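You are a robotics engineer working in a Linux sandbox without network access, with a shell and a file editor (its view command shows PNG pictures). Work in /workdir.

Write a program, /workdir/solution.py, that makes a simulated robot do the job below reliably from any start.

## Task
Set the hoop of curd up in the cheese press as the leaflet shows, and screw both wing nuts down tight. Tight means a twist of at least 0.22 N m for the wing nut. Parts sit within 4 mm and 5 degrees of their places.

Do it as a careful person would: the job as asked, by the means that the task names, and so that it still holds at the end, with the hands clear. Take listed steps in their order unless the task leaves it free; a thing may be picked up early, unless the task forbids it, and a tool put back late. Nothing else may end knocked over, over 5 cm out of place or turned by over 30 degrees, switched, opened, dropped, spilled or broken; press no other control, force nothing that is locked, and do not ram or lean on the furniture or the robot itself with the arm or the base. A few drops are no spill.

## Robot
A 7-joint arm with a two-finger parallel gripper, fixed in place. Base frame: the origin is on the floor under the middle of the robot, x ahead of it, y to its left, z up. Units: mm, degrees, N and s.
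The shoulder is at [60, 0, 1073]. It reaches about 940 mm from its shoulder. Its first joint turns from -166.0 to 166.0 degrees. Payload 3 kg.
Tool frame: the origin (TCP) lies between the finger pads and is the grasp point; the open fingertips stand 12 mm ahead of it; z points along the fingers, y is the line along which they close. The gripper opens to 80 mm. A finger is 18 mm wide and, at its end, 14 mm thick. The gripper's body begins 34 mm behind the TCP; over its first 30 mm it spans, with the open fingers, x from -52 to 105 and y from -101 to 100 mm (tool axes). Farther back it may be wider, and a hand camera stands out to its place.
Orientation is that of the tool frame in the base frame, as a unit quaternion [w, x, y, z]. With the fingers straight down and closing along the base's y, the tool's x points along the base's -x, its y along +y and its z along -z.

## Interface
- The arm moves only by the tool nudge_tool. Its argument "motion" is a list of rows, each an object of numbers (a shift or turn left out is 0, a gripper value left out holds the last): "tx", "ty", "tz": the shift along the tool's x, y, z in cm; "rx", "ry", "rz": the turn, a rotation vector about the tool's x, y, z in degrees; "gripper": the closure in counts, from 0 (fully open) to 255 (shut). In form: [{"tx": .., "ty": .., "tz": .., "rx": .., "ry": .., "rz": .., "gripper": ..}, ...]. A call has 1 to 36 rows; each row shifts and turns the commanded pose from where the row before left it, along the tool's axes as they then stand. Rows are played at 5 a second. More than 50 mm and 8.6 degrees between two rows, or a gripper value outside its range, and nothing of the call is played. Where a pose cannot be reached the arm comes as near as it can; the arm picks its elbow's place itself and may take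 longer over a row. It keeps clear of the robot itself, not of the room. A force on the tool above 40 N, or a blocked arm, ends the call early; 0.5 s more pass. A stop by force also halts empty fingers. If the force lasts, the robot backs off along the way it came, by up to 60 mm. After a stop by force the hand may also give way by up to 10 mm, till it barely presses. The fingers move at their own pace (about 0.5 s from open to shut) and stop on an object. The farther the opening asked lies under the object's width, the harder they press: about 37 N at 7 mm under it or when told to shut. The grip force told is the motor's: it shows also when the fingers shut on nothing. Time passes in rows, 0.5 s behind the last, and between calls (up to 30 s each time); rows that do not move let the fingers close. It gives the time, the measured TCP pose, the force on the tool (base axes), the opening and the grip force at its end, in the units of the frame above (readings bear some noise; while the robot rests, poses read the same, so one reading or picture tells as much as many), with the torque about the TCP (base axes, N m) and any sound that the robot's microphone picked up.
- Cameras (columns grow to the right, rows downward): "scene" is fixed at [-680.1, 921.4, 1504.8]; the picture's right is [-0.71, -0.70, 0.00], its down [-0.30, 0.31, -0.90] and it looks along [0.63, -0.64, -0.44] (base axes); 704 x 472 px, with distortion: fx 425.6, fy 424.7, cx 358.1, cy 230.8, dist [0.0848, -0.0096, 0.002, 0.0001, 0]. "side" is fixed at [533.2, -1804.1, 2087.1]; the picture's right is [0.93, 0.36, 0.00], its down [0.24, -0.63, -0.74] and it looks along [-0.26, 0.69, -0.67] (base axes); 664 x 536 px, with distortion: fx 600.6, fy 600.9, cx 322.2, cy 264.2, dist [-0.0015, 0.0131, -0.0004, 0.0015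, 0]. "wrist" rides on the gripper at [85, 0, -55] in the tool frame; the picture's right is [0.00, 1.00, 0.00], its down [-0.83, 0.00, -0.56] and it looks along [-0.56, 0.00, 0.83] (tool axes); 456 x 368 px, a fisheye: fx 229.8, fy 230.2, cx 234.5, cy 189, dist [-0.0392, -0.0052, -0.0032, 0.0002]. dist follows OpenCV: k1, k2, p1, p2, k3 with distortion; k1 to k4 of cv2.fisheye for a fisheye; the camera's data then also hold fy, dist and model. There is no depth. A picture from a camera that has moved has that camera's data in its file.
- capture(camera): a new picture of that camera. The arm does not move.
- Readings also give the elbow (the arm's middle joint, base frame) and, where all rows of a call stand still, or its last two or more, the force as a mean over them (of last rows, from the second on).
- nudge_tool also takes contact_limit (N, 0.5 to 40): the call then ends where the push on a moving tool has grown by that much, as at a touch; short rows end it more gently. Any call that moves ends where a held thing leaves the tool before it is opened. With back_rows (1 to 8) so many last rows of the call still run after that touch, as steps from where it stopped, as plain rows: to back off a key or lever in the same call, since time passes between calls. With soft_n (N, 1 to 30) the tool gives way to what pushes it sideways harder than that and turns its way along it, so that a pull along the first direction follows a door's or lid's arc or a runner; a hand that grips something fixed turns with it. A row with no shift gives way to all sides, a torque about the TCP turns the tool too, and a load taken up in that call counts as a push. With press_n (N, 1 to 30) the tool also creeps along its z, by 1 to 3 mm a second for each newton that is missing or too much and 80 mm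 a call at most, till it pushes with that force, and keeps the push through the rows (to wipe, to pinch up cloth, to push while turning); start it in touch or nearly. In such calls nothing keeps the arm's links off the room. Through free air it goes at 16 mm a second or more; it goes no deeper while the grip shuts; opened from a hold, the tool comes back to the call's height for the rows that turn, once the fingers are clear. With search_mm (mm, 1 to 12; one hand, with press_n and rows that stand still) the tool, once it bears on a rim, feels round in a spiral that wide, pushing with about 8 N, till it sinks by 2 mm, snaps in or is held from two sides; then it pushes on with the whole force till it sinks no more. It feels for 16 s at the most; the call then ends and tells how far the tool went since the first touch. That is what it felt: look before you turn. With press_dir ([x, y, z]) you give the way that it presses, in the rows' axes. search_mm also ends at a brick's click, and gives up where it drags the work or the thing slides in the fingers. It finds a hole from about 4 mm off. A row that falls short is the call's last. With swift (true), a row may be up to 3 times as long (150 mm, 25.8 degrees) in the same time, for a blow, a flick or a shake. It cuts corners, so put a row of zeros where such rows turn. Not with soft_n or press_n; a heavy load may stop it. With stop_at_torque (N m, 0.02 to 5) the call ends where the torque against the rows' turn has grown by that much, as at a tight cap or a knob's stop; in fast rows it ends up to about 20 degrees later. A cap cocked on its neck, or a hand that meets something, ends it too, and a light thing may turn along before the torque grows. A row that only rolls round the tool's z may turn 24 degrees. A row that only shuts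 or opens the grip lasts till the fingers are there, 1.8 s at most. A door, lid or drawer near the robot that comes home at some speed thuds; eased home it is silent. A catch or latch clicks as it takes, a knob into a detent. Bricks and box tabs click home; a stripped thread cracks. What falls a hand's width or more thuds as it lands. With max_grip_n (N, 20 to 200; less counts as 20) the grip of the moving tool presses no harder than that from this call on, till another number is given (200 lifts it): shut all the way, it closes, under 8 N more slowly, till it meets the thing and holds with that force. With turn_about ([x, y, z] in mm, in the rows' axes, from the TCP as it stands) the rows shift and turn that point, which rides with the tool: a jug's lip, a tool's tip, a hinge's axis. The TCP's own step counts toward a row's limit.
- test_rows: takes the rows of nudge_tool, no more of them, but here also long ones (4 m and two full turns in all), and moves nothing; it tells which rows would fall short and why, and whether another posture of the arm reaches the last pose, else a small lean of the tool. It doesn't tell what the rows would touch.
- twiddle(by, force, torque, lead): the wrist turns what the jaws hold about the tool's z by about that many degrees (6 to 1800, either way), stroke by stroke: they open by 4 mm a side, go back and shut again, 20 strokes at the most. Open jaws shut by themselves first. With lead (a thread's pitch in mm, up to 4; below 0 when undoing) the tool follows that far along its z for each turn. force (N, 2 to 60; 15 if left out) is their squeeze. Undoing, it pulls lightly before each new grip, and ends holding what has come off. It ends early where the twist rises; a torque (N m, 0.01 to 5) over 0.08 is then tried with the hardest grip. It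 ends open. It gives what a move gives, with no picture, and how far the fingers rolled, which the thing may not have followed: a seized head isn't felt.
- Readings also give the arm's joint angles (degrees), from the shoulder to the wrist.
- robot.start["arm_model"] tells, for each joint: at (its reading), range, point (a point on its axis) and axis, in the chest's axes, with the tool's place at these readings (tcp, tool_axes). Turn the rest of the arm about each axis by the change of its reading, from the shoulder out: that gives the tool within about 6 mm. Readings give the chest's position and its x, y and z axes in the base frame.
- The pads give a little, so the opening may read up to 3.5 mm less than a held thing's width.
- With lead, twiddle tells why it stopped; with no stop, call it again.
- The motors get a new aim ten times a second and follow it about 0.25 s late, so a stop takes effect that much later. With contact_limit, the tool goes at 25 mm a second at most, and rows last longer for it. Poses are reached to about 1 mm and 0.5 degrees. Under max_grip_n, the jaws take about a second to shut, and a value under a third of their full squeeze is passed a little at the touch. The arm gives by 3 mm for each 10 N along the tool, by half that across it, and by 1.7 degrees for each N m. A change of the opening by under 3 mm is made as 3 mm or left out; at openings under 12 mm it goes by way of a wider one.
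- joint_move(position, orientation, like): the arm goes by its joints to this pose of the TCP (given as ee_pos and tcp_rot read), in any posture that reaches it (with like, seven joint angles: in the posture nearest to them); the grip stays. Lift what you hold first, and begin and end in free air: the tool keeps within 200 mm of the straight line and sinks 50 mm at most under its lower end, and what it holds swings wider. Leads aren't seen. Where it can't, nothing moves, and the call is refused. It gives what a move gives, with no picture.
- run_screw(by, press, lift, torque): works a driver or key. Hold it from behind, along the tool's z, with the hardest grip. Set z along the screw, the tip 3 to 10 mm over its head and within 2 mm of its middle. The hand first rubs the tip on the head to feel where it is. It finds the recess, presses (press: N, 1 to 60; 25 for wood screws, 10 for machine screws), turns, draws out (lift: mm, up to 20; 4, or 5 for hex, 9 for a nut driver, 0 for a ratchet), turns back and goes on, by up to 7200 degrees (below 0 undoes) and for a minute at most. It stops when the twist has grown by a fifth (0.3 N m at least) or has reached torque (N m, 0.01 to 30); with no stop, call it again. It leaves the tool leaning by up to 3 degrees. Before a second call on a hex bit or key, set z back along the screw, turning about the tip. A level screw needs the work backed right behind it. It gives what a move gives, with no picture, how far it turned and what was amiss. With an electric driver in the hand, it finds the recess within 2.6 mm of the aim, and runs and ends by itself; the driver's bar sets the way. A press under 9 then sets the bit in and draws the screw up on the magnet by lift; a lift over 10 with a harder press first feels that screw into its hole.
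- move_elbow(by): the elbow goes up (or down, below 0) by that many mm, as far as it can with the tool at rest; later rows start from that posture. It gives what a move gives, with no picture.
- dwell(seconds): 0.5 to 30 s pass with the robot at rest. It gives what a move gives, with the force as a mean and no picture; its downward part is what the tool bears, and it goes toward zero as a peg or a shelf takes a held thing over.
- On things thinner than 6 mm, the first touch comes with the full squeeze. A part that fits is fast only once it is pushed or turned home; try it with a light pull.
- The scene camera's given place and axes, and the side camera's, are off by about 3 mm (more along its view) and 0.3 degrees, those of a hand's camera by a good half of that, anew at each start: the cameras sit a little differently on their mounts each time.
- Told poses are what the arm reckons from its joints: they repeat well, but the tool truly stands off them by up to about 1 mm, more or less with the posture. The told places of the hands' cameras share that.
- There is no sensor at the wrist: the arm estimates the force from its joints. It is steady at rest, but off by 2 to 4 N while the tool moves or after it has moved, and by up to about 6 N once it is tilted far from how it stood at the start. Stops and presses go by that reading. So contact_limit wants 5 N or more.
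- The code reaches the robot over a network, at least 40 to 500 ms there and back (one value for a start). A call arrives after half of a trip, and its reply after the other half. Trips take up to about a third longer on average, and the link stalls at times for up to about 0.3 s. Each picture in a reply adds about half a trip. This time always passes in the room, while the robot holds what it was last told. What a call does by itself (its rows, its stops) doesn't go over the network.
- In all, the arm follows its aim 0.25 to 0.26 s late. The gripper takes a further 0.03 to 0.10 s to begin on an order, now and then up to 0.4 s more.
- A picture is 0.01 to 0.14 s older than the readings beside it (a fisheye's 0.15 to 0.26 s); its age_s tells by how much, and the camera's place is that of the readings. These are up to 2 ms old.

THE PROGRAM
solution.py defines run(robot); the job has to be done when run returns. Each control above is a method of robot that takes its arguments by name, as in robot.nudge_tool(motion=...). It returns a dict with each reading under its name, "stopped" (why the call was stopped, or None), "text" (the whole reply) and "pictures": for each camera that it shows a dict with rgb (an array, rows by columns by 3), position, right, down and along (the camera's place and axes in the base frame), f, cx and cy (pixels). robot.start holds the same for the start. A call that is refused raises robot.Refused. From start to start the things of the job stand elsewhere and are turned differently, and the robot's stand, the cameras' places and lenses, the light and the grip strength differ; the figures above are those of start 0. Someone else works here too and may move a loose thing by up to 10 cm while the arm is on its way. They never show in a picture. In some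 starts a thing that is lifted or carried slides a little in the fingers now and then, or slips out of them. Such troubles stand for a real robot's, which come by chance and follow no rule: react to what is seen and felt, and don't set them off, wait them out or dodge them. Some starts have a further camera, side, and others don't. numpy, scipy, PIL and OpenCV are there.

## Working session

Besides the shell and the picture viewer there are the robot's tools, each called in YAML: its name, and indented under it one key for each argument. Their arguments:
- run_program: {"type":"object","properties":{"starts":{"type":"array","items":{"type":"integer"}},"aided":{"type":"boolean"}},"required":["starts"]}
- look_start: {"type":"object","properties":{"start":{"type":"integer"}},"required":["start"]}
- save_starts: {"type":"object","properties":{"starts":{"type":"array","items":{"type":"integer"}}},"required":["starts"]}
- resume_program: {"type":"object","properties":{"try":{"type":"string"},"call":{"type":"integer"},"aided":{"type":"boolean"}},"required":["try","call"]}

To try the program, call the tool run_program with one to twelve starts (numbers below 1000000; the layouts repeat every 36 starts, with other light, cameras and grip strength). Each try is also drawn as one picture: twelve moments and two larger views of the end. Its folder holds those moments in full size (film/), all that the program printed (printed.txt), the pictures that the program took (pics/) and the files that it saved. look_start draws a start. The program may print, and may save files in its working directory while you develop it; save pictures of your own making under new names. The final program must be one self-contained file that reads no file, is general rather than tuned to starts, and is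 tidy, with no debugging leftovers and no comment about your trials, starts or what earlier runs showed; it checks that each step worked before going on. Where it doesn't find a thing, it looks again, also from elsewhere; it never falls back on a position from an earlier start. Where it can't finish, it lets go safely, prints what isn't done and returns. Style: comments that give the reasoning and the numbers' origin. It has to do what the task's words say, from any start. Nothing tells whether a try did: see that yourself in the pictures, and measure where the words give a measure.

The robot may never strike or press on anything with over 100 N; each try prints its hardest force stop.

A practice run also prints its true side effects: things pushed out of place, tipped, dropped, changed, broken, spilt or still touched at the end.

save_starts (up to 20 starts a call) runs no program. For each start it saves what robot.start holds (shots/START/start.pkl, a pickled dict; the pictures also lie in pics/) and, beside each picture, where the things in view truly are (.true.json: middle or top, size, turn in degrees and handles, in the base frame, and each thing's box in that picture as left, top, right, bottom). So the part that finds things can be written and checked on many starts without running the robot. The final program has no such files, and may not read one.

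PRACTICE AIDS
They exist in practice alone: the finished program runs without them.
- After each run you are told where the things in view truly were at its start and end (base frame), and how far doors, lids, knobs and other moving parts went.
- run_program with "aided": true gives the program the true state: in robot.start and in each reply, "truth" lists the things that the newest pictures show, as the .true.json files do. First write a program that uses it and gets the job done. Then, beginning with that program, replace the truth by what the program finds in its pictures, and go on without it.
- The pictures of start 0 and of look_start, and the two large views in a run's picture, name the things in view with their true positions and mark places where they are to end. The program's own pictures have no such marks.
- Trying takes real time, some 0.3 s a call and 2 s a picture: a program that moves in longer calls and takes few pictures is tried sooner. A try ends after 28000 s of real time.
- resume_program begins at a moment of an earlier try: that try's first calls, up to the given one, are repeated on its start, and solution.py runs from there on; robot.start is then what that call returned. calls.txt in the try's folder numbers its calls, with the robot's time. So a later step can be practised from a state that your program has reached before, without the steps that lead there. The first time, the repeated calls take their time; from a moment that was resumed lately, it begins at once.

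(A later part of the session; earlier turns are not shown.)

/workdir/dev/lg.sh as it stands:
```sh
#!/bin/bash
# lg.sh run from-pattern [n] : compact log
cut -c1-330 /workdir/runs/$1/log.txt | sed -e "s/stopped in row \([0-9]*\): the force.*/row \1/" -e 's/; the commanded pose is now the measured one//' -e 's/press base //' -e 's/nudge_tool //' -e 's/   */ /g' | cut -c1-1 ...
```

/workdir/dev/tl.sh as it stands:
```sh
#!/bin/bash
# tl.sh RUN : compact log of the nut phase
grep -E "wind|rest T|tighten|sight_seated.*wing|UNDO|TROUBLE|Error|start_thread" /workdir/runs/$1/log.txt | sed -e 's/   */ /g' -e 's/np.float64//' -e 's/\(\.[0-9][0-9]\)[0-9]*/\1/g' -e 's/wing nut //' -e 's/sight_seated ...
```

run_program:
  starts: [110,119,129,135,136,137,141,128,125,115,118,138]

```text
start 110: the program ran to its end; ended at 1039 s after 550 calls; force stops 0; side effects: none; picture: runs/031_start110/film.png
truly, at the start (base frame, mm): press base middle [626.0, 379.0, 862.0], turned -45.0 degrees; drip pan middle [523.0, 531.0, 760.0], turned -45.0 degrees; drain cup middle [438.0, 417.0, 766.0], turned -45.0 degrees; cheese hoop middle [325.0, 477.0, 797.0], turned 24.0 degrees; follower disc middle [935.0, 166.0, 766.0], turned -21.0 degrees; pusher block middle [788.0, 145.0, 770.0], turned -45.0 degrees; cross bar middle [555.0, 251.0, 761.0], turned -45.0 degrees; press spring middle [434.0, 259.0, 749.0], turned -49.0 degrees; brass collar middle [679.0, 219.0, 768.0], turned -45.0 degrees; press spring middle [760.0, 223.0, 767.0], turned -45.0 degrees; brass collar middle [718.0, 181.0, 768.0], turned -45.0 degrees; wing nut middle [749.0, 121.0, 764.0], turned -45.0 degrees; wing nut middle [807.0, 69.0, 752.0], turned 30.0 degrees
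truly, at the end (base frame, mm): press base middle [628.0, 381.0, 862.0], turned -45.0 degrees; drip pan middle [629.0, 380.0, 785.0], turned 59.0 degrees; drain cup middle [627.0, 381.0, 794.0], turned 151.0 degrees; cheese hoop middle [627.0, 381.0, 830.0], turned 27.0 degrees; follower disc middle [629.0, 381.0, 865.0], turned -37.0 degrees; pusher block middle [629.0, 382.0, 887.0], turned -46.0 degrees; cross bar middle [628.0, 381.0, 914.0], turned -45.0 degrees; press spring middle [686.0, 323.0, 938.0], turned -77.0 degrees; brass collar middle [570.0, 439.0, 957.0], turned -33.0 degrees; press spring middle [571.0, 439.0, 938.0], turned -46.0 degrees; brass collar middle [686.0, 323.0, 957.0], turned -46.0 degrees; wing nut middle [570.0, 439.0, 973.0], turned -46.0 degrees; wing nut middle [686.0, 323.0, 972.0], turned -149.0 degrees; parts board middle [598.0, 351.0, 755.0], turned -45.0 degrees

start 119: the program ran to its end; ended at 1702 s after 874 calls; force stops 0; side effects: press nut on the floor; picture: runs/031_start119/film.png
truly, at the start (base frame, mm): press base middle [590.0, 414.0, 862.0], turned -45.0 degrees; drip pan middle [488.0, 566.0, 760.0], turned -45.0 degrees; drain cup middle [284.0, 513.0, 766.0], turned 143.0 degrees; cheese hoop middle [363.0, 636.0, 797.0], turned -159.0 degrees; follower disc middle [853.0, 148.0, 760.0], turned 24.0 degrees; pusher block middle [673.0, 132.0, 770.0], turned -86.0 degrees; cross bar middle [520.0, 286.0, 761.0], turned -45.0 degrees; press spring middle [763.0, 371.0, 767.0], turned -80.0 degrees; brass collar middle [643.0, 255.0, 768.0], turned -45.0 degrees; press spring middle [901.0, 212.0, 755.0], turned -82.0 degrees; brass collar middle [682.0, 216.0, 768.0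], turned -45.0 degrees; wing nut middle [771.0, 298.0, 764.0], turned -129.0 degrees; wing nut middle [755.0, 76.0, 750.0], turned 51.0 degrees; parts board middle [562.0, 385.0, 755.0], turned -45.0 degrees
truly, at the end (base frame, mm): press base middle [590.0, 414.0, 862.0], turned -45.0 degrees; drip pan middle [590.0, 413.0, 785.0], turned -47.0 degrees; drain cup middle [591.0, 415.0, 795.0], turned 143.0 degrees; cheese hoop middle [591.0, 415.0, 831.0], turned -144.0 degrees; follower disc middle [591.0, 414.0, 866.0], turned 7.0 degrees; pusher block middle [592.0, 414.0, 888.0], turned -71.0 degrees; cross bar middle [590.0, 414.0, 915.0], turned -45.0 degrees; press spring middle [532.0, 472.0, 939.0], turned -81.0 degrees; brass collar middle [648.0, 356.0, 958.0], turned -45.0 degrees; press spring middle [648.0, 356.0, 939.0], turned -47.0 degrees; brass collar middle [532.0, 471.0, 958.0], turned -30.0 degrees; wing nut middle [532.0, 471.0, 974.0], turned 119.0 degrees; wing nut middle [-941.0, 334.0, 8.0], turned -58.0 degrees; parts board middle [562.0, 385.0, 755.0], turned -45.0 degrees
spring: the spring isn't in the fingers
wing nut: the wing nut isn't in the fingers
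wing nut: the wing nut isn't where it was seen
wing nut: no way to grip the wing nut
wing nut: no way to grip the wing nut
wing nut: no way to grip the wing nut
wing nut: no change of posture: it found no way there; nothing moved
Stopped: no change of posture: it found no way there; nothing moved. Not done: wing nut, tightening the nuts.

start 129: the program ran to its end; ended at 1091 s after 674 calls; force stops 0; side effects: none; picture: runs/031_start129/film.png
truly, at the start (base frame, mm): press base middle [484.0, 378.0, 862.0], turned -45.0 degrees; drip pan middle [382.0, 530.0, 760.0], turned -45.0 degrees; drain cup middle [297.0, 417.0, 766.0], turned -45.0 degrees; cheese hoop middle [244.0, 589.0, 797.0], turned -94.0 degrees; follower disc middle [725.0, 104.0, 766.0], turned -126.0 degrees; pusher block middle [798.0, 172.0, 758.0], turned 10.0 degrees; cross bar middle [414.0, 251.0, 761.0], turned -45.0 degrees; press spring middle [523.0, 31.0, 749.0], turned 133.0 degrees; brass collar middle [537.0, 219.0, 768.0], turned -45.0 degrees; press spring middle [729.0, 268.0, 767.0], turned 174.0 degrees; brass collar middle [576.0, 181.0, 768.0], turned -45.0 degrees; wing nut middle [677.0, 224.0, 764.0], turned 158.0 degrees; wing nut middle [652.0, 42.0, 750.0], turned 77.0 degrees
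truly, at the end (base frame, mm): press base middle [482.0, 377.0, 862.0], turned -45.0 degrees; drip pan middle [481.0, 377.0, 785.0], turned -28.0 degrees; drain cup middle [481.0, 375.0, 794.0], turned -48.0 degrees; cheese hoop middle [481.0, 375.0, 830.0], turned -95.0 degrees; follower disc middle [482.0, 375.0, 865.0], turned -141.0 degrees; pusher block middle [481.0, 376.0, 887.0], turned -6.0 degrees; cross bar middle [481.0, 377.0, 914.0], turned -46.0 degrees; press spring middle [539.0, 318.0, 938.0], turned 129.0 degrees; brass collar middle [425.0, 436.0, 957.0], turned -47.0 degrees; press spring middle [424.0, 435.0, 938.0], turned -16.0 degrees; brass collar middle [540.0, 318.0, 957.0], turned -46.0 degrees; wing nut middle [425.0, 436.0, 972.0], turned -89.0 degrees; wing nut middle [540.0, 319.0, 973.0], turned -41.0 degrees; parts board middle [456.0, 350.0, 755.0], turned -45.0 degrees
spring: the spring isn't in the fingers
wing nut: the wing nut isn't in the fingers
wing nut: no change of posture: it found no way there; nothing moved
wing nut: the wing nut isn't in the fingers

start 135: the program ran to its end; ended at 2146 s after 1000 calls; force stops 0; side effects: press nut on the floor; picture: runs/031_start135/film.png
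truly, at the start (base frame, mm): press base middle [599.0, 262.0, 862.0], turned -45.0 degrees; drip pan middle [496.0, 414.0, 760.0], turned -45.0 degrees; drain cup middle [411.0, 301.0, 766.0], turned -45.0 degrees; cheese hoop middle [333.0, 436.0, 797.0], turned 17.0 degrees; follower disc middle [826.0, 100.0, 772.0], turned -45.0 degrees; pusher block middle [773.0, -7.0, 770.0], turned 79.0 degrees; cross bar middle [529.0, 135.0, 761.0], turned -45.0 degrees; brass collar middle [652.0, 104.0, 768.0], turned -45.0 degrees; press spring middle [740.0, -84.0, 755.0], turned -64.0 degrees; brass collar middle [691.0, 65.0, 768.0], turned -45.0 degrees; wing nut middle [642.0, 22.0, 764.0], turned -45.0 degrees; wing nut middle [906.0, 75.0, 752.0], turned -97.0 degrees
truly, at the end (base frame, mm): press base middle [600.0, 264.0, 862.0], turned -45.0 degrees; drip pan middle [599.0, 265.0, 785.0], turned 63.0 degrees; drain cup middle [600.0, 263.0, 795.0], turned 146.0 degrees; cheese hoop middle [600.0, 263.0, 831.0], turned 16.0 degrees; follower disc middle [600.0, 264.0, 866.0], turned -15.0 degrees; pusher block middle [600.0, 264.0, 888.0], turned 80.0 degrees; cross bar middle [600.0, 264.0, 915.0], turned -45.0 degrees; press spring middle [657.0, 205.0, 939.0], turned 0.0 degrees; press spring middle [542.0, 322.0, 939.0], turned -59.0 degrees; brass collar middle [657.0, 205.0, 958.0], turned -46.0 degrees; wing nut middle [542.0, 322.0, 974.0], turned 134.0 degrees; wing nut middle [620.0, -434.0, 10.0], turned -30.0 degrees; parts board middle [571.0, 235.0, 755.0], turned -45.0 degrees
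wing nut: the wing nut isn't in the fingers
wing nut: no way to grip the wing nut
wing nut: no way to grip the wing nut
wing nut: the wing nut isn't where it was seen
wing nut: the wing nut isn't where it was seen
wing nut: the wing nut isn't in sight
Stopped: the wing nut isn't in sight. Not done: wing nut, tightening the nuts.

start 136: the program ran to its end; ended at 1053 s after 748 calls; force stops 0; side effects: none; picture: runs/031_start136/film.png
truly, at the start (base frame, mm): press base middle [530.0, 442.0, 862.0], turned 127.0 degrees; drip pan middle [382.0, 601.0, 760.0], turned -45.0 degrees; drain cup middle [297.0, 488.0, 766.0], turned -45.0 degrees; cheese hoop middle [223.0, 623.0, 797.0], turned 28.0 degrees; follower disc middle [670.0, 295.0, 772.0], turned -176.0 degrees; pusher block middle [755.0, 191.0, 758.0], turned -9.0 degrees; cross bar middle [414.0, 322.0, 761.0], turned -45.0 degrees; press spring middle [477.0, 146.0, 749.0], turned 133.0 degrees; brass collar middle [537.0, 290.0, 768.0], turned -45.0 degrees; press spring middle [696.0, 167.0, 755.0], turned 31.0 degrees; brass collar middle [576.0, 251.0, 768.0], turned -45.0 degrees; wing nut middle [595.0, 170.0, 764.0], turned 73.0 degrees; wing nut middle [634.0, 93.0, 752.0], turned -25.0 degrees
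truly, at the end (base frame, mm): press base middle [520.0, 446.0, 862.0], turned 128.0 degrees; drip pan middle [520.0, 447.0, 785.0], turned -99.0 degrees; drain cup middle [520.0, 447.0, 794.0], turned -52.0 degrees; cheese hoop middle [520.0, 447.0, 830.0], turned 27.0 degrees; follower disc middle [519.0, 446.0, 865.0], turned -138.0 degrees; pusher block middle [519.0, 446.0, 887.0], turned -16.0 degrees; cross bar middle [520.0, 446.0, 914.0], turned -52.0 degrees; press spring middle [571.0, 380.0, 938.0], turned 170.0 degrees; brass collar middle [469.0, 510.0, 957.0], turned -68.0 degrees; press spring middle [470.0, 510.0, 938.0], turned 32.0 degrees; brass collar middle [571.0, 380.0, 957.0], turned -54.0 degrees; wing nut middle [469.0, 510.0, 973.0], turned 133.0 degrees; wing nut middle [571.0, 381.0, 972.0], turned 148.0 degrees; parts board middle [457.0, 420.0, 755.0], turned -45.0 degrees

start 137: the program ran to its end; ended at 1018 s after 571 calls; force stops 0; side effects: none; picture: runs/031_start137/film.png
truly, at the start (base frame, mm): press base middle [626.0, 379.0, 862.0], turned -45.0 degrees; drip pan middle [523.0, 531.0, 760.0], turned -45.0 degrees; drain cup middle [438.0, 417.0, 766.0], turned -45.0 degrees; cheese hoop middle [391.0, 528.0, 797.0], turned -45.0 degrees; follower disc middle [929.0, 183.0, 768.0], turned -134.0 degrees; pusher block middle [812.0, 101.0, 770.0], turned 53.0 degrees; cross bar middle [571.0, 264.0, 761.0], turned 137.0 degrees; press spring middle [764.0, 308.0, 767.0], turned -30.0 degrees; brass collar middle [679.0, 219.0, 768.0], turned -45.0 degrees; press spring middle [863.0, 228.0, 767.0], turned 65.0 degrees; brass collar middle [718.0, 181.0, 768.0], turned -45.0 degrees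; wing nut middle [789.0, 169.0, 764.0], turned -70.0 degrees; wing nut middle [733.0, 126.0, 764.0], turned 127.0 degrees
truly, at the end (base frame, mm): press base middle [627.0, 381.0, 862.0], turned -46.0 degrees; drip pan middle [627.0, 380.0, 785.0], turned 78.0 degrees; drain cup middle [627.0, 379.0, 794.0], turned -88.0 degrees; cheese hoop middle [627.0, 380.0, 830.0], turned -46.0 degrees; follower disc middle [628.0, 381.0, 865.0], turned -151.0 degrees; pusher block middle [628.0, 380.0, 887.0], turned 52.0 degrees; cross bar middle [627.0, 380.0, 914.0], turned 134.0 degrees; press spring middle [570.0, 439.0, 938.0], turned -33.0 degrees; brass collar middle [570.0, 439.0, 957.0], turned -32.0 degrees; press spring middle [685.0, 322.0, 938.0], turned 64.0 degrees; brass collar middle [685.0, 322.0, 957.0], turned -47.0 degrees; wing nut middle [570.0, 439.0, 972.0], turned -58.0 degrees; wing nut middle [685.0, 322.0, 973.0], turned 122.0 degrees; parts board middle [598.0, 351.0, 755.0], turned -45.0 degrees
drain cup: the fingers met something on their way to a grip
wing nut: the wing nut isn't in the fingers

start 141: the program ran to its end; ended at 1091 s after 571 calls; force stops 0; side effects: none; picture: runs/031_start141/film.png
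truly, at the start (base frame, mm): press base middle [590.0, 343.0, 862.0], turned -45.0 degrees; drip pan middle [488.0, 495.0, 760.0], turned -45.0 degrees; drain cup middle [377.0, 397.0, 766.0], turned -89.0 degrees; cheese hoop middle [392.0, 584.0, 797.0], turned -48.0 degrees; follower disc middle [847.0, 187.0, 772.0], turned 172.0 degrees; pusher block middle [808.0, 37.0, 762.0], turned -144.0 degrees; cross bar middle [520.0, 216.0, 761.0], turned -45.0 degrees; press spring middle [750.0, 285.0, 767.0], turned -29.0 degrees; brass collar middle [643.0, 184.0, 768.0], turned -45.0 degrees; press spring middle [783.0, -2.0, 755.0], turned -26.0 degrees; brass collar middle [682.0, 145.0, 768.0], turned -45.0 degrees; wing nut middle [730.0, 204.0, 764.0], turned -27.0 degrees; wing nut middle [746.0, 108.0, 764.0], turned -123.0 degrees
truly, at the end (base frame, mm): press base middle [590.0, 343.0, 862.0], turned -46.0 degrees; drip pan middle [591.0, 342.0, 785.0], turned -46.0 degrees; drain cup middle [590.0, 344.0, 794.0], turned -90.0 degrees; cheese hoop middle [590.0, 344.0, 830.0], turned -51.0 degrees; follower disc middle [590.0, 343.0, 865.0], turned 141.0 degrees; pusher block middle [590.0, 343.0, 887.0], turned 17.0 degrees; cross bar middle [591.0, 343.0, 914.0], turned -47.0 degrees; press spring middle [534.0, 402.0, 938.0], turned -31.0 degrees; brass collar middle [533.0, 403.0, 957.0], turned -34.0 degrees; press spring middle [647.0, 283.0, 938.0], turned 8.0 degrees; brass collar middle [646.0, 284.0, 956.0], turned -34.0 degrees; wing nut middle [646.0, 284.0, 972.0], turned 97.0 degrees; wing nut middle [533.0, 402.0, 973.0], turned -75.0 degrees; parts board middle [562.0, 315.0, 755.0], turned -45.0 degrees
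tightening: no change of posture: it found no way there; nothing moved

start 128: the program ran to its end; ended at 1023 s after 647 calls; force stops 0; side effects: none; picture: runs/031_start128/film.png
truly, at the start (base frame, mm): press base middle [555.0, 379.0, 862.0], turned -45.0 degrees; drip pan middle [452.0, 531.0, 760.0], turned -45.0 degrees; drain cup middle [349.0, 390.0, 766.0], turned 125.0 degrees; cheese hoop middle [273.0, 508.0, 797.0], turned -111.0 degrees; follower disc middle [781.0, 216.0, 772.0], turned -45.0 degrees; pusher block middle [725.0, 26.0, 758.0], turned 23.0 degrees; cross bar middle [484.0, 251.0, 761.0], turned -45.0 degrees; press spring middle [697.0, 372.0, 767.0], turned 70.0 degrees; brass collar middle [608.0, 219.0, 768.0], turned -45.0 degrees; press spring middle [732.0, 101.0, 767.0], turned 102.0 degrees; brass collar middle [647.0, 181.0, 768.0], turned -45.0 degrees; wing nut middle [812.0, 124.0, 752.0], turned -139.0 degrees; wing nut middle [706.0, 160.0, 764.0], turned 48.0 degrees; parts board middle [527.0, 350.0, 755.0], turned -45.0 degrees
truly, at the end (base frame, mm): press base middle [556.0, 380.0, 862.0], turned -46.0 degrees; drip pan middle [557.0, 380.0, 785.0], turned 17.0 degrees; drain cup middle [556.0, 381.0, 794.0], turned 124.0 degrees; cheese hoop middle [557.0, 380.0, 830.0], turned -113.0 degrees; follower disc middle [556.0, 380.0, 865.0], turned -61.0 degrees; pusher block middle [557.0, 380.0, 887.0], turned 23.0 degrees; cross bar middle [556.0, 380.0, 914.0], turned -46.0 degrees; press spring middle [498.0, 439.0, 938.0], turned 73.0 degrees; brass collar middle [499.0, 439.0, 957.0], turned -49.0 degrees; press spring middle [613.0, 321.0, 938.0], turned 103.0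 degrees; brass collar middle [613.0, 321.0, 956.0], turned -50.0 degrees; wing nut middle [613.0, 321.0, 972.0], turned 19.0 degrees; wing nut middle [499.0, 438.0, 973.0], turned 104.0 degrees; parts board middle [527.0, 351.0, 755.0], turned -45.0 degrees
tightening: no change of posture: it found no way there; nothing moved
tightening: no change of posture: it found no way there; nothing moved
tightening: no change of posture: it found no way there; nothing moved

start 125: the program ran to its end; ended at 918 s after 516 calls; force stops 0; side effects: none; picture: runs/031_start125/film.png
truly, at the start (base frame, mm): press base middle [590.0, 343.0, 862.0], turned -45.0 degrees; drip pan middle [400.0, 583.0, 760.0], turned -49.0 degrees; drain cup middle [403.0, 382.0, 766.0], turned -45.0 degrees; cheese hoop middle [331.0, 464.0, 797.0], turned 48.0 degrees; follower disc middle [791.0, 202.0, 772.0], turned -73.0 degrees; pusher block middle [791.0, 31.0, 758.0], turned 80.0 degrees; cross bar middle [520.0, 216.0, 761.0], turned -45.0 degrees; press spring middle [688.0, 25.0, 767.0], turned -131.0 degrees; brass collar middle [643.0, 184.0, 768.0], turned -45.0 degrees; press spring middle [698.0, 98.0, 767.0], turned 164.0 degrees; brass collar middle [682.0, 145.0, 768.0], turned -45.0 degrees; wing nut middle [633.0, 103.0, 764.0], turned -45.0 degrees; wing nut middle [887.0, 124.0, 752.0], turned 101.0 degrees; parts board middle [562.0, 315.0, 755.0], turned -45.0 degrees
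truly, at the end (base frame, mm): press base middle [590.0, 344.0, 862.0], turned -45.0 degrees; drip pan middle [591.0, 344.0, 785.0], turned 57.0 degrees; drain cup middle [590.0, 344.0, 794.0], turned -46.0 degrees; cheese hoop middle [590.0, 344.0, 830.0], turned 48.0 degrees; follower disc middle [590.0, 344.0, 865.0], turned -72.0 degrees; pusher block middle [590.0, 343.0, 887.0], turned 66.0 degrees; cross bar middle [590.0, 344.0, 914.0], turned -45.0 degrees; press spring middle [648.0, 286.0, 938.0], turned -117.0 degrees; press spring middle [531.0, 402.0, 938.0], turned 162.0 degrees; brass collar middle [532.0, 401.0, 957.0], turned -34.0 degrees; wing nut middle [532.0, 402.0, 972.0], turned 66.0 degrees; wing nut middle [649.0, 286.0, 973.0], turned 117.0 degrees; parts board middle [562.0, 315.0, 755.0], turned -45.0 degrees

start 115: the program ran to its end; ended at 883 s after 561 calls; force stops 0; side effects: none; picture: runs/031_start115/film.png
truly, at the start (base frame, mm): press base middle [520.0, 343.0, 862.0], turned -45.0 degrees; drip pan middle [417.0, 495.0, 760.0], turned -45.0 degrees; drain cup middle [332.0, 382.0, 766.0], turned -45.0 degrees; cheese hoop middle [254.0, 519.0, 797.0], turned -98.0 degrees; follower disc middle [724.0, 171.0, 772.0], turned 160.0 degrees; pusher block middle [807.0, 105.0, 758.0], turned 47.0 degrees; cross bar middle [452.0, 200.0, 761.0], turned 137.0 degrees; press spring middle [604.0, 238.0, 767.0], turned 67.0 degrees; brass collar middle [573.0, 184.0, 768.0], turned -45.0 degrees; press spring middle [675.0, 100.0, 767.0], turned 90.0 degrees; brass collar middle [612.0, 145.0, 768.0], turned -45.0 degrees; wing nut middle [562.0, 103.0, 764.0], turned -45.0 degrees; wing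 nut middle [651.0, 38.0, 764.0], turned -13.0 degrees; parts board middle [491.0, 315.0, 755.0], turned -45.0 degrees
truly, at the end (base frame, mm): press base middle [519.0, 342.0, 862.0], turned -46.0 degrees; drip pan middle [518.0, 341.0, 785.0], turned 119.0 degrees; drain cup middle [520.0, 343.0, 794.0], turned -46.0 degrees; cheese hoop middle [520.0, 343.0, 830.0], turned -129.0 degrees; follower disc middle [520.0, 343.0, 865.0], turned -170.0 degrees; pusher block middle [520.0, 344.0, 887.0], turned 97.0 degrees; cross bar middle [520.0, 342.0, 914.0], turned 134.0 degrees; press spring middle [577.0, 283.0, 938.0], turned 52.0 degrees; brass collar middle [577.0, 283.0, 957.0], turned -63.0 degrees; press spring middle [463.0, 401.0, 938.0], turned 89.0 degrees; brass collar middle [463.0, 401.0, 957.0], turned -47.0 degrees; wing nut middle [462.0, 401.0, 973.0], turned -49.0 degrees; wing nut middle [577.0, 284.0, 972.0], turned 174.0 degrees; parts board middle [491.0, 315.0, 755.0], turned -45.0 degrees

start 118: the program ran to its end; ended at 972 s after 545 calls; force stops 0; side effects: none; picture: runs/031_start118/film.png
truly, at the start (base frame, mm): press base middle [484.0, 378.0, 862.0], turned -45.0 degrees; drip pan middle [382.0, 530.0, 760.0], turned -45.0 degrees; drain cup middle [257.0, 446.0, 766.0], turned 172.0 degrees; cheese hoop middle [283.0, 615.0, 797.0], turned 144.0 degrees; follower disc middle [796.0, 200.0, 769.0], turned -136.0 degrees; pusher block middle [724.0, 104.0, 758.0], turned -176.0 degrees; cross bar middle [414.0, 251.0, 761.0], turned -45.0 degrees; press spring middle [754.0, 306.0, 749.0], turned 135.0 degrees; brass collar middle [537.0, 219.0, 768.0], turned -45.0 degrees; press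 spring middle [599.0, 59.0, 767.0], turned 151.0 degrees; brass collar middle [576.0, 181.0, 768.0], turned -45.0 degrees; wing nut middle [629.0, 89.0, 764.0], turned 146.0 degrees; wing nut middle [547.0, 122.0, 764.0], turned 48.0 degrees; parts board middle [456.0, 350.0, 755.0], turned -45.0 degrees
truly, at the end (base frame, mm): press base middle [483.0, 378.0, 862.0], turned -45.0 degrees; drip pan middle [484.0, 377.0, 785.0], turned -45.0 degrees; drain cup middle [483.0, 377.0, 794.0], turned 22.0 degrees; cheese hoop middle [484.0, 378.0, 830.0], turned 114.0 degrees; follower disc middle [484.0, 378.0, 865.0], turned -149.0 degrees; pusher block middle [485.0, 378.0, 887.0], turned 167.0 degrees; cross bar middle [484.0, 378.0, 914.0], turned 135.0 degrees; press spring middle [541.0, 320.0, 938.0], turned 101.0 degrees; brass collar middle [541.0, 320.0, 956.0], turned -51.0 degrees; press spring middle [426.0, 436.0, 938.0], turned 150.0 degrees; brass collar middle [426.0, 436.0, 957.0], turned -19.0 degrees; wing nut middle [541.0, 319.0, 972.0], turned -58.0 degrees; wing nut middle [425.0, 436.0, 973.0], turned 127.0 degrees; parts board middle [456.0, 350.0, 755.0], turned -45.0 degrees
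pusher block: the pusher block isn't in the fingers

start 138: the program ran to its end; ended at 1121 s after 614 calls; force stops 0; side effects: none; picture: runs/031_start138/film.png
truly, at the start (base frame, mm): press base middle [661.0, 414.0, 862.0], turned -45.0 degrees; drip pan middle [559.0, 566.0, 760.0], turned -45.0 degrees; drain cup middle [474.0, 453.0, 766.0], turned -45.0 degrees; cheese hoop middle [451.0, 648.0, 797.0], turned -168.0 degrees; follower disc middle [907.0, 233.0, 772.0], turned -156.0 degrees; pusher block middle [801.0, 289.0, 770.0], turned 43.0 degrees; cross bar middle [590.0, 286.0, 761.0], turned -45.0 degrees; press spring middle [514.0, 257.0, 749.0], turned -44.0 degrees; brass collar middle [714.0, 255.0, 768.0], turned -45.0 degrees; press spring middle [836.0, 96.0, 755.0], turned 118.0 degrees; brass collar middle [753.0, 216.0, 768.0], turned -45.0 degrees; wing nut middle [879.0, 137.0, 752.0], turned 152.0 degrees; wing nut middle [728.0, 151.0, 764.0], turned -129.0 degrees
truly, at the end (base frame, mm): press base middle [762.0, 428.0, 860.0], turned -122.0 degrees; drip pan middle [761.0, 427.0, 783.0], turned -104.0 degrees; drain cup middle [760.0, 427.0, 792.0], turned -124.0 degrees; cheese hoop middle [761.0, 427.0, 828.0], turned 115.0 degrees; follower disc middle [762.0, 429.0, 863.0], turned 142.0 degrees; pusher block middle [762.0, 430.0, 885.0], turned -35.0 degrees; cross bar middle [763.0, 428.0, 912.0], turned -122.0 degrees; press spring middle [719.0, 359.0, 938.0], turned -10.0 degrees; brass collar middle [806.0, 499.0, 954.0], turned -138.0 degrees; press spring middle [806.0, 499.0, 935.0], turned 58.0 degrees; brass collar middle [720.0, 360.0, 957.0], turned -140.0 degrees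; wing nut middle [721.0, 360.0, 972.0], turned -105.0 degrees; wing nut middle [807.0, 500.0, 969.0], turned 38.0 degrees; parts board middle [633.0, 385.0, 755.0], turned -45.0 degrees
cross bar: the cross bar isn't in the fingers
tightening: a nut can't be seen on its rod
tightening: no way to a nut on its rod
tightening: no way to a nut on its rod
tightening: no way to a nut on its rod
tightening: no way to a nut on its rod
tightening: no way to a nut on its rod
Stopped: no way to a nut on its rod. Not done: tightening the nuts.
```

```bash
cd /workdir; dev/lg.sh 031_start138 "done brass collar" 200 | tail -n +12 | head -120
```

```text
(no output)
```

View /workdir/runs/031_start138/film.png

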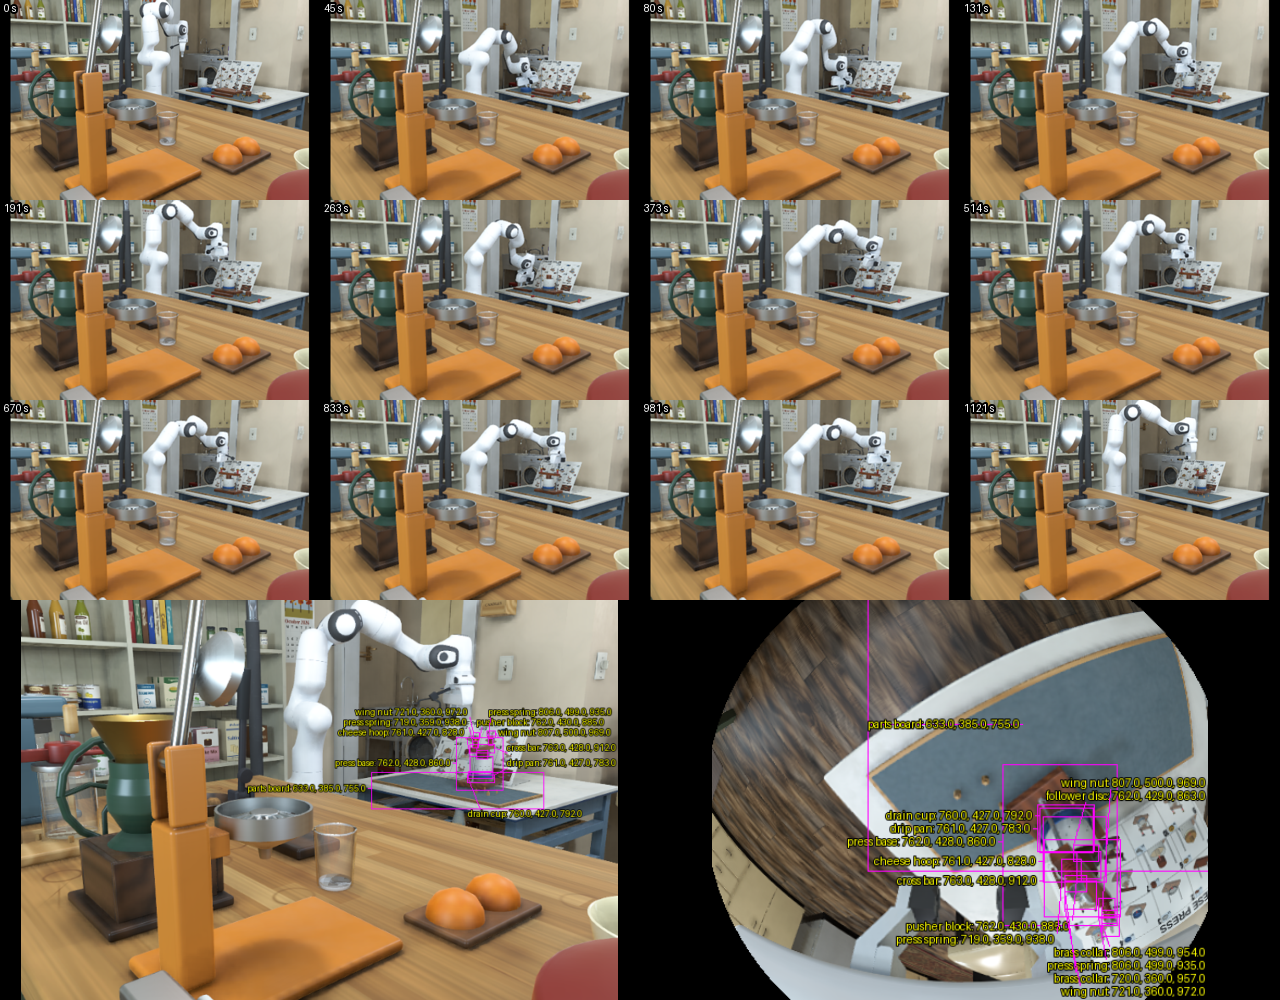

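```bash
cd /workdir; grep -n "====" runs/031_start138/log.txt | cut -c1-80; dev/tl.sh 031_start138; grep -E "follow_press" runs/031_start138/log.txt | cut -c1-200
```

```text
23:[  35   68.6] put_in ==== done drip pan 
33:[  58  103.3] put_in ==== done drain cup 
43:[  82  142.7] put_in ==== done hoop 
54:[ 107  184.7] put_in ==== done follower 
65:[ 132  229.1] put_in ==== done pusher block cpu3.5
124:[ 234  389.0] put_in ==== done cross bar cpu1.8
133:[ 259  430.1] put_in ==== done spring 
144:[ 286  475.5] put_in ==== done spring 
153:[ 311  514.2] put_in ==== done collar 
164:[ 338  557.8] put_in ==== done collar 
177:[ 358  593.8] put_in ==== done wing nut 
203:[ 433  754.6] put_in ==== done wing nut cpu2.0

[ 157 272.1] check_grip TROUBLE the cross bar isn't in the fingers
[ 168 291.1] put_in TROUBLE the cross bar isn't in the fingers
[ 353 587.4] start_thread T[-0.13, 0.01, 0.18] F[ 0.9 3.7 -1.7] q7 92.4 held [-0.7 0.7 14.6] 
[ 358 593.8] see score 0.78 tilt1.2 at[603.2 467.7 978.2] in press [ 82.1 -0.2 215. ] 
[ 364 601.4] see score 0.76 tilt0.7 at[602.2 469.4 980.8] in press [ 83.2 -0.2 217.1] 
[ 388 677.5] wind (1800, 22.5, 0) -> None T[-0.15, 0.08, 0.09] F[ 0. 1.1 -1.2] gap 18.7 q7 -79.6 
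[ 396 687.8] see score 0.71 tilt0.2 at[601.1 468.5 974.3] in press [ 82.8 0.1 210.6] 
[ 428 748.8] start_thread T[-0.02, 0.14, 0.23] F[-2.7 0.3 1.8] q7 97.8 held [-0.2 -1. 14.6] 
[ 433 754.6] see score 0.75 tilt1.4 at[718.9 352.8 979.4] in press [-82.1 -0.4 216. ] 
[ 439 762.4] see score 0.69 tilt0.2 at[718.6 353.8 980.7] in press [-81.7 -0.3 217.2] 
[ 469 845.5] wind (1800, 22.5, 0) -> None T[-0.31, 0.07, 0.14] F[ 0.6 2. -0.2] gap 19.0 q7 -63.5 
[ 477 855.9] see score 0.69 tilt0.4 at[717.7 352.6 974.5] in press [-81.6 -1. 210.6] 
[ 483 863.9] see score 0.70 tilt0.2 at[717.9 352.2 974.1] in press [-82.1 -0.4 210.8] 
[ 493 887.2] wind (72, 2.0, 22.0) -> None T[-0.06, -0.03, 0.18] F[-0.7 2.9 -1.6] gap 22.3 q7 35.5 
[ 496 900.7] wind (72, 2.0, 22.0) -> None T[-0.2, 0.08, 0.12] F[ 1.2 1.1 -0.5] gap 22.3 q7 -66.8 
[ 497 909.2] wind (72, 2.0, 22.0) -> None T[-0.12, -0.11, 0.27] F[-1. 3.7 -1.5] gap 20.4 q7 1.4 
[ 500 923.1] wind (72, 2.0, 22.0) -> None T[-0.14, -0.18, 0.27] F[-0.7 5.2 0.6] gap 22.8 q7 -101.2 
[ 501 931.7] wind (72, 2.0, 22.0) -> None T[-0.06, -0.01, 0.19] F[-0.3 0.7 0. ] gap 20.2 q7 -32.7 
[ 502 933.4] wind (72, 2.0, 22.0) -> 5.12 T[-0.11, 0.0, 0.28] F[0.2 1.6 0. ] gap 19.7 q7 -27.8  0.25 0.19 0.23 0.23 0.22 0.28
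[ 515 957.5] wind (72, 2.0, 22.0) -> None T[-0.03, 0.01, 0.12] F[-1.1 1.4 -1.5] gap 22.8 q7 44.3 
[ 518 972.2] wind (72, 2.0, 22.0) -> 47.93 T[-0.14, -0.02, 0.14] F[-0.5 0.1 0.2] gap 22.1 q7 -80.5  0.13 0.14 0.13 0.13 0.1 0.09
[ 531 995.8] wind (72, 2.0, 22.0) -> 70.99 T[0.02, -0.03, 0.54] F[ 2.3 8. -0.6] gap 19.2 q7 -9.3  0.54 0.42 0.63
[ 540 1007.8] tighten 565.06 
[ 547 1018.3] see score 0.13 tilt0.9 at[605.8 471.2 967.6] in press [ 81.4 -4.8 204.2] 
[ 547 1018.3] tighten TROUBLE a nut can't be seen on its rod
[ 560 1040.5] tighten TROUBLE no way to a nut on its rod
[ 573 1059.5] tighten TROUBLE no way to a nut on its rod
[ 586 1077.7] tighten TROUBLE no way to a nut on its rod
[ 599 1095.8] tighten TROUBLE no way to a nut on its rod
[ 612 1114.7] tighten TROUBLE no way to a nut on its rod
[ 538 1003.3] follow_press T0.62 press base tilt0.0 at[659.8 410.2 861.7] 
```

```bash
cd /workdir; for s in 110 115 118 125 128 129 136 137 141; do echo == $s; dev/tl.sh 031_start$s | grep -E "2.0, 22.0|tighten" | sed -e 's/^\[ *\([0-9]*\) [0-9.]*\]/\1/' -e 's/wind (\([0-9]*\), 2.0, 22.0)/w\1/' -e 's/T\[[^,]*, [^,]*, \([^]]*\)\]/T\1/' -e 's/F\[[^]]*\] //' -e 's/q7 [-0-9.]*//' -e 's/-> None//' -e 's/gap /g/' | tr '\n' ';' | sed 's/  */ /g'; echo; done
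```

```text
== 110
475 w72 T-0.05 g22.4 ;478 w72 T-0.04 g22.4 ;479 w72 T-0.09 g22.4 ;480 w72 T0.05 g20.5 ;482 w72 T0.09 g20.5 ;483 w72 T0.29 g21.1 ;484 w72 -> 0.45 T0.25 g21.6 0.25 0.4 0.52 0.56 0.65;497 tighten 435.45 ;513 w72 T0.15 g20.5 ;516 w72 T0.24 g20.2 ;517 w72 -> 43.03 T0.29 g21.3 0.3 0.44 0.57 0.58 0.71;530 tighten 190.03 ;544 w72 -> 12.40 T1.13 g21.1 1.06;549 tighten 15.40 ;
== 115
478 w72 T0.02 g22.6 ;481 w72 T0.08 g20.3 ;482 w72 T0.01 g23.8 ;483 w72 T0.09 g22.6 ;485 w72 T-0.05 g22.6 ;486 w72 T0.13 g19.5 ;489 w72 -> 66.19 T0.08 g31.6 0.77;494 tighten 501.19 ;507 w72 T0.07 g19.5 ;510 w72 T0.19 g22.2 ;511 w72 -> 36.86 T0.21 g19.5 0.09 0.04 0.11 0.13 0.09 0.13;524 w72 -> 3.40 T0.3 g19.9 0.29 0.42 0.56 0.66;535 tighten 190.26 ;553 w72 -> 14.86 T0.45 g22.6 0.43 0.64;560 tighten 17.86 ;
== 118
472 w72 T0.12 g22.4 ;475 w72 T0.06 g23.1 ;476 w72 T0.1 g23.1 ;477 w72 T0.12 g23.1 ;479 w72 T0.03 g22.8 ;480 w72 T0.15 g23.1 ;483 w72 T0.19 g23.8 ;484 w72 -> 49.98 T0.27 g24.8 0.26 0.35 0.42 0.51 0.7;497 tighten 556.98 ;516 w72 T0.14 g19.5 ;519 w72 T0.09 g22.4 ;520 w72 T0.25 g24.1 ;521 w72 -> 11.92 T0.62 g24.1 0.62;526 tighten 230.92 ;539 w72 -> 16.57 T0.64 g23.8 0.65;544 tighten 19.57 ;
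== 125
425 w72 T0.1 g22.1 ;428 w72 T0.1 g22.3 ;429 w72 T0.0 g22.3 ;430 w72 T-0.03 g19.4 ;433 w72 T-0.13 g22.5 ;434 w72 T-0.01 g22.5 ;435 w72 -> 7.81 T0.29 g19.4 0.28 0.49 0.69;444 tighten 442.81 ;458 w72 T0.12 g23.2 ;461 w72 T-0.02 g22.7 ;462 w72 -> 24.17 T0.25 g22.9 0.23 0.21 0.2 0.2 0.19 0.15;475 w72 -> 14.70 T0.23 g20.2 -0.09 -0.04 -0.05 -0.04 0.0 0.06;491 tighten 188.88 ;508 w72 -> 14.43 T0.53 g22.7 0.57 0.79;515 tighten 17.43 ;
== 128
433 w72 T0.16 g22.3 ;436 w72 T0.0 g22.3 ;437 w72 T-0.08 g22.4 ;438 w72 T0.15 g22.3 ;440 w72 T-0.08 g22.4 ;441 w72 -> 71.17 T0.4 g22.3 0.39 0.36 0.38 0.33 0.25 0.24;454 w72 -> 23.18 T0.17 g21.6 0.18 0.29 0.33 0.33 0.32 0.26;470 w72 -> 7.08 T0.5 g21.0 0.43 0.59 0.74;479 tighten 470.44 ;488 tighten TROUBLE no change of posture: it found no way there; nothing moved;510 tighten TROUBLE no change of posture: it found no way there; nothing moved;532 tighten TROUBLE no change of posture: it found no way there; nothing moved;559 w72 T0.11 g22.3 ;560 w72 -> 25.03 T0.28 g19.3 0.36 0.32 0.19 0.14 0.12 0.11;573 w72 -> 6.31 T0.18 g22.5 0.18 0.16 0.23 0.13 0.21 0.21;588 w72 -> 35.30 T0.2 g22.5 0.2 0.17 0.19 0.21 0.2 0.22;601 w72 -> 48.31 T0.22 g22.5 0.23 0.31 0.28 0.28 0.15 0.08;614 w72 -> 13.35 T0.34 g20.6 0.36 0.51 0.7;623 tighten 215.32 ;641 w72 -> 13.23 T0.74 g21.6 1.09;646 tighten 16.23 ;
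== 129
601 w72 T0.03 g22.2 ;604 w72 T-0.07 g22.4 ;605 w72 T0.06 g22.4 ;606 w72 T0.09 g20.4 ;609 w72 T-0.03 g20.4 ;610 w72 -> 67.73 T0.24 g21.2 0.23 0.36 0.45 0.54 0.61;623 tighten 430.73 ;640 w72 T0.15 g20.4 ;643 w72 T0.04 g22.4 ;644 w72 -> 47.84 T0.54 g23.2 0.55 0.75;651 tighten 194.84 ;668 w72 -> 16.51 T0.43 g22.4 1.05;673 tighten 19.51 ;
== 136
393 w72 T0.03 g22.0 ;396 w72 T0.1 g22.1 ;397 w72 T0.06 g22.0 ;398 w72 T0.06 g22.2 ;400 w72 T0.2 g22.6 ;401 w72 T0.08 g22.7 ;402 w72 -> 13.23 T0.35 g22.6 0.37 0.3 0.26 0.29 0.25 0.18;417 w72 -> 47.49 T0.43 g22.3 0.43 0.43 0.45 0.47 0.46 0.46;432 w12 T0.19 g22.3 ;433 w72 -> 11.45 T1.19 g21.5 1.08;438 tighten 525.18 ;453 w72 -> 14.08 T0.21 g22.6 0.2 0.36 0.32 0.34 0.29 0.26;466 w72 -> 6.20 T0.26 g22.9 0.24 0.29 0.28 0.18 0.19 0.15;479 w72 -> 21.09 T0.16 g22.7 0.17 0.18 0.3 0.33 0.32 0.26;494 w12 -> 0.48 T0.07 g22.7 0.08 0.35 0.28 0.37 0.35 0.36;509 w12 -> 5.37 T0.23 g23.0 0.25 0.39 0.46 0.44 0.49 0.47;524 w12 T0.39 g22.8 ;527 w12 T0.34 g22.9 ;530 w72 -> 4.45 T0.05 g23.0 0.07 0.19 0.27 0.24 0.23 0.12;543 w72 -> 7.44 T0.26 g22.9 0.26 0.44 0.39 0.37 0.28 0.33;556 w72 -> 11.89 T0.09 g22.7 0.12 0.31 0.34 0.35 0.35 0.37;572 w12 -> 1.37 T0.07 g22.8 0.17 0.24 0.28 0.36 0.28 0.33;587 w72 -> 0.45 T0.02 g22.9 -0.02 0.17 0.25 0.28 0.29 0.26;602 w12 -> 5.97 T0.12 g22.9 0.12 0.36 0.47 0.38 0.36 0.36;617 w72 -> 6.24 T-0.09 g22.6 -0.08 0.21 0.28 0.25 0.34 0.21;632 w72 -> 2.56 T0.01 g22.6 0.04 0.25 0.39 0.49 0.46 0.45;647 w12 T0.33 g23.2 ;650 w72 -> 1.48 T-0.08 g22.9 -0.05 0.25 0.27 0.3 0.28 0.36;665 w12 -> 9.08 T0.08 g22.7 0.08 0.32 0.39 0.43 0.45 0.49;680 w12 -> 1.17 T0.19 g22.7 0.19 0.44 0.46 0.5 0.5 0.48;695 w12 T0.35 g23.2 ;698 w12 -> 1.87 T0.09 g22.9 0.09 0.42 0.42 0.41 0.43 0.46;713 w12 T0.37 g22.8 ;716 w12 -> 3.40 T0.11 g22.8 0.09 0.38 0.51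 0.57 0.66;729 tighten 218.68 cpu3.0;742 w72 -> 14.44 T1.02 g20.9 1.16;747 tighten 17.44 ;
== 137
500 w72 T-0.15 g22.4 ;501 w72 T-0.24 g22.4 ;504 w72 T0.08 g21.9 ;505 w72 T-0.06 g22.1 ;506 w72 T-0.16 g22.4 ;508 w72 T0.03 g21.1 ;509 w72 -> 9.98 T0.44 g21.6 0.44 0.54 0.73;518 tighten 444.98 ;536 w72 T-0.04 g20.5 ;539 w72 T-0.08 g22.7 ;540 w72 -> 50.54 T0.37 g22.4 0.66;545 tighten 197.54 ;559 w72 -> 16.72 T0.15 g22.7 0.14 0.26 0.4 0.67;570 tighten 19.72 ;
== 141
467 w72 T0.05 g22.0 ;468 w72 T0.01 g22.4 ;470 w72 T-0.16 g22.4 ;471 w72 T-0.07 g20.6 ;474 w72 T0.16 g22.4 ;475 w72 -> 54.25 T0.27 g20.6 0.25 0.1 -0.08 -0.07 0.15 0.12;488 w72 -> 11.87 T0.22 g21.0 0.23 0.44 0.54 0.69;499 tighten 432.13 ;508 tighten TROUBLE no change of posture: it found no way there; nothing moved;533 w72 T0.18 g21.0 ;536 w72 T0.14 g21.0 ;537 w72 -> 59.01 T0.18 g21.3 0.18 0.41 0.49 0.49 0.32 0.62;552 tighten 206.01 ;565 w72 -> 12.11 T1.13 g22.0 1.01;570 tighten 15.11 ;
```

```bash
cd /workdir; sed -n '485,545p' runs/031_start138/calls.txt | cut -c1-220; ls runs/031_start138/ | tail -20; ls runs/031_start138/film
```

```text
485 870.4 s nudge_tool
486 871.5 s nudge_tool
487 872.5 s nudge_tool
488 873.6 s nudge_tool
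489 874.7 s nudge_tool
490 875.8 s nudge_tool
491 877.0 s nudge_tool
492 878.3 s nudge_tool
493 887.2 s nudge_tool
494 892.1 s nudge_tool
495 896.0 s nudge_tool
496 900.7 s nudge_tool
497 909.2 s nudge_tool
498 917.1 s nudge_tool
499 921.8 s nudge_tool
500 923.1 s nudge_tool
501 931.7 s nudge_tool
502 933.4 s nudge_tool
503 934.8 s dwell
504 935.9 s nudge_tool
505 937.3 s dwell
506 938.4 s nudge_tool
507 939.7 s dwell
508 940.9 s nudge_tool
509 942.2 s dwell
510 943.3 s nudge_tool
511 944.7 s dwell
512 945.7 s nudge_tool
513 947.1 s dwell
514 948.2 s nudge_tool
515 957.5 s nudge_tool
516 963.1 s nudge_tool
517 967.0 s nudge_tool
518 972.2 s nudge_tool
519 973.6 s dwell
520 974.7 s nudge_tool
521 976.0 s dwell
522 977.1 s nudge_tool
523 978.5 s dwell
524 979.6 s nudge_tool
525 980.9 s dwell
526 982.0 s nudge_tool
527 983.4 s dwell
528 984.4 s nudge_tool
529 985.8 s dwell
530 986.9 s nudge_tool
531 995.8 s nudge_tool
532 997.1 s dwell
533 998.1 s nudge_tool
534 999.5 s dwell
535 1000.6 s nudge_tool
536 1001.9 s dwell
537 1003.3 s dwell
538 1003.7 s capture
539 1005.7 s nudge_tool
540 1007.8 s nudge_tool
541 1011.1 s nudge_tool
542 1012.2 s nudge_tool
543 1013.6 s dwell
544 1013.9 s capture
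545 1016.9 s nudge_tool
S0012.pkl
S0035.pkl
S0058.pkl
S0082.pkl
S0107.pkl
S0132.pkl
S0181.pkl
S0234.pkl
S0259.pkl
S0286.pkl
S0311.pkl
S0338.pkl
S0396.pkl
calls.txt
film
film.png
log.txt
pics
printed.txt
solution.py
00_0s.png
01_45s.png
02_80s.png
03_131s.png
04_191s.png
05_263s.png
06_373s.png
07_514s.png
08_670s.png
09_833s.png
10_981s.png
11_1121s.png
```

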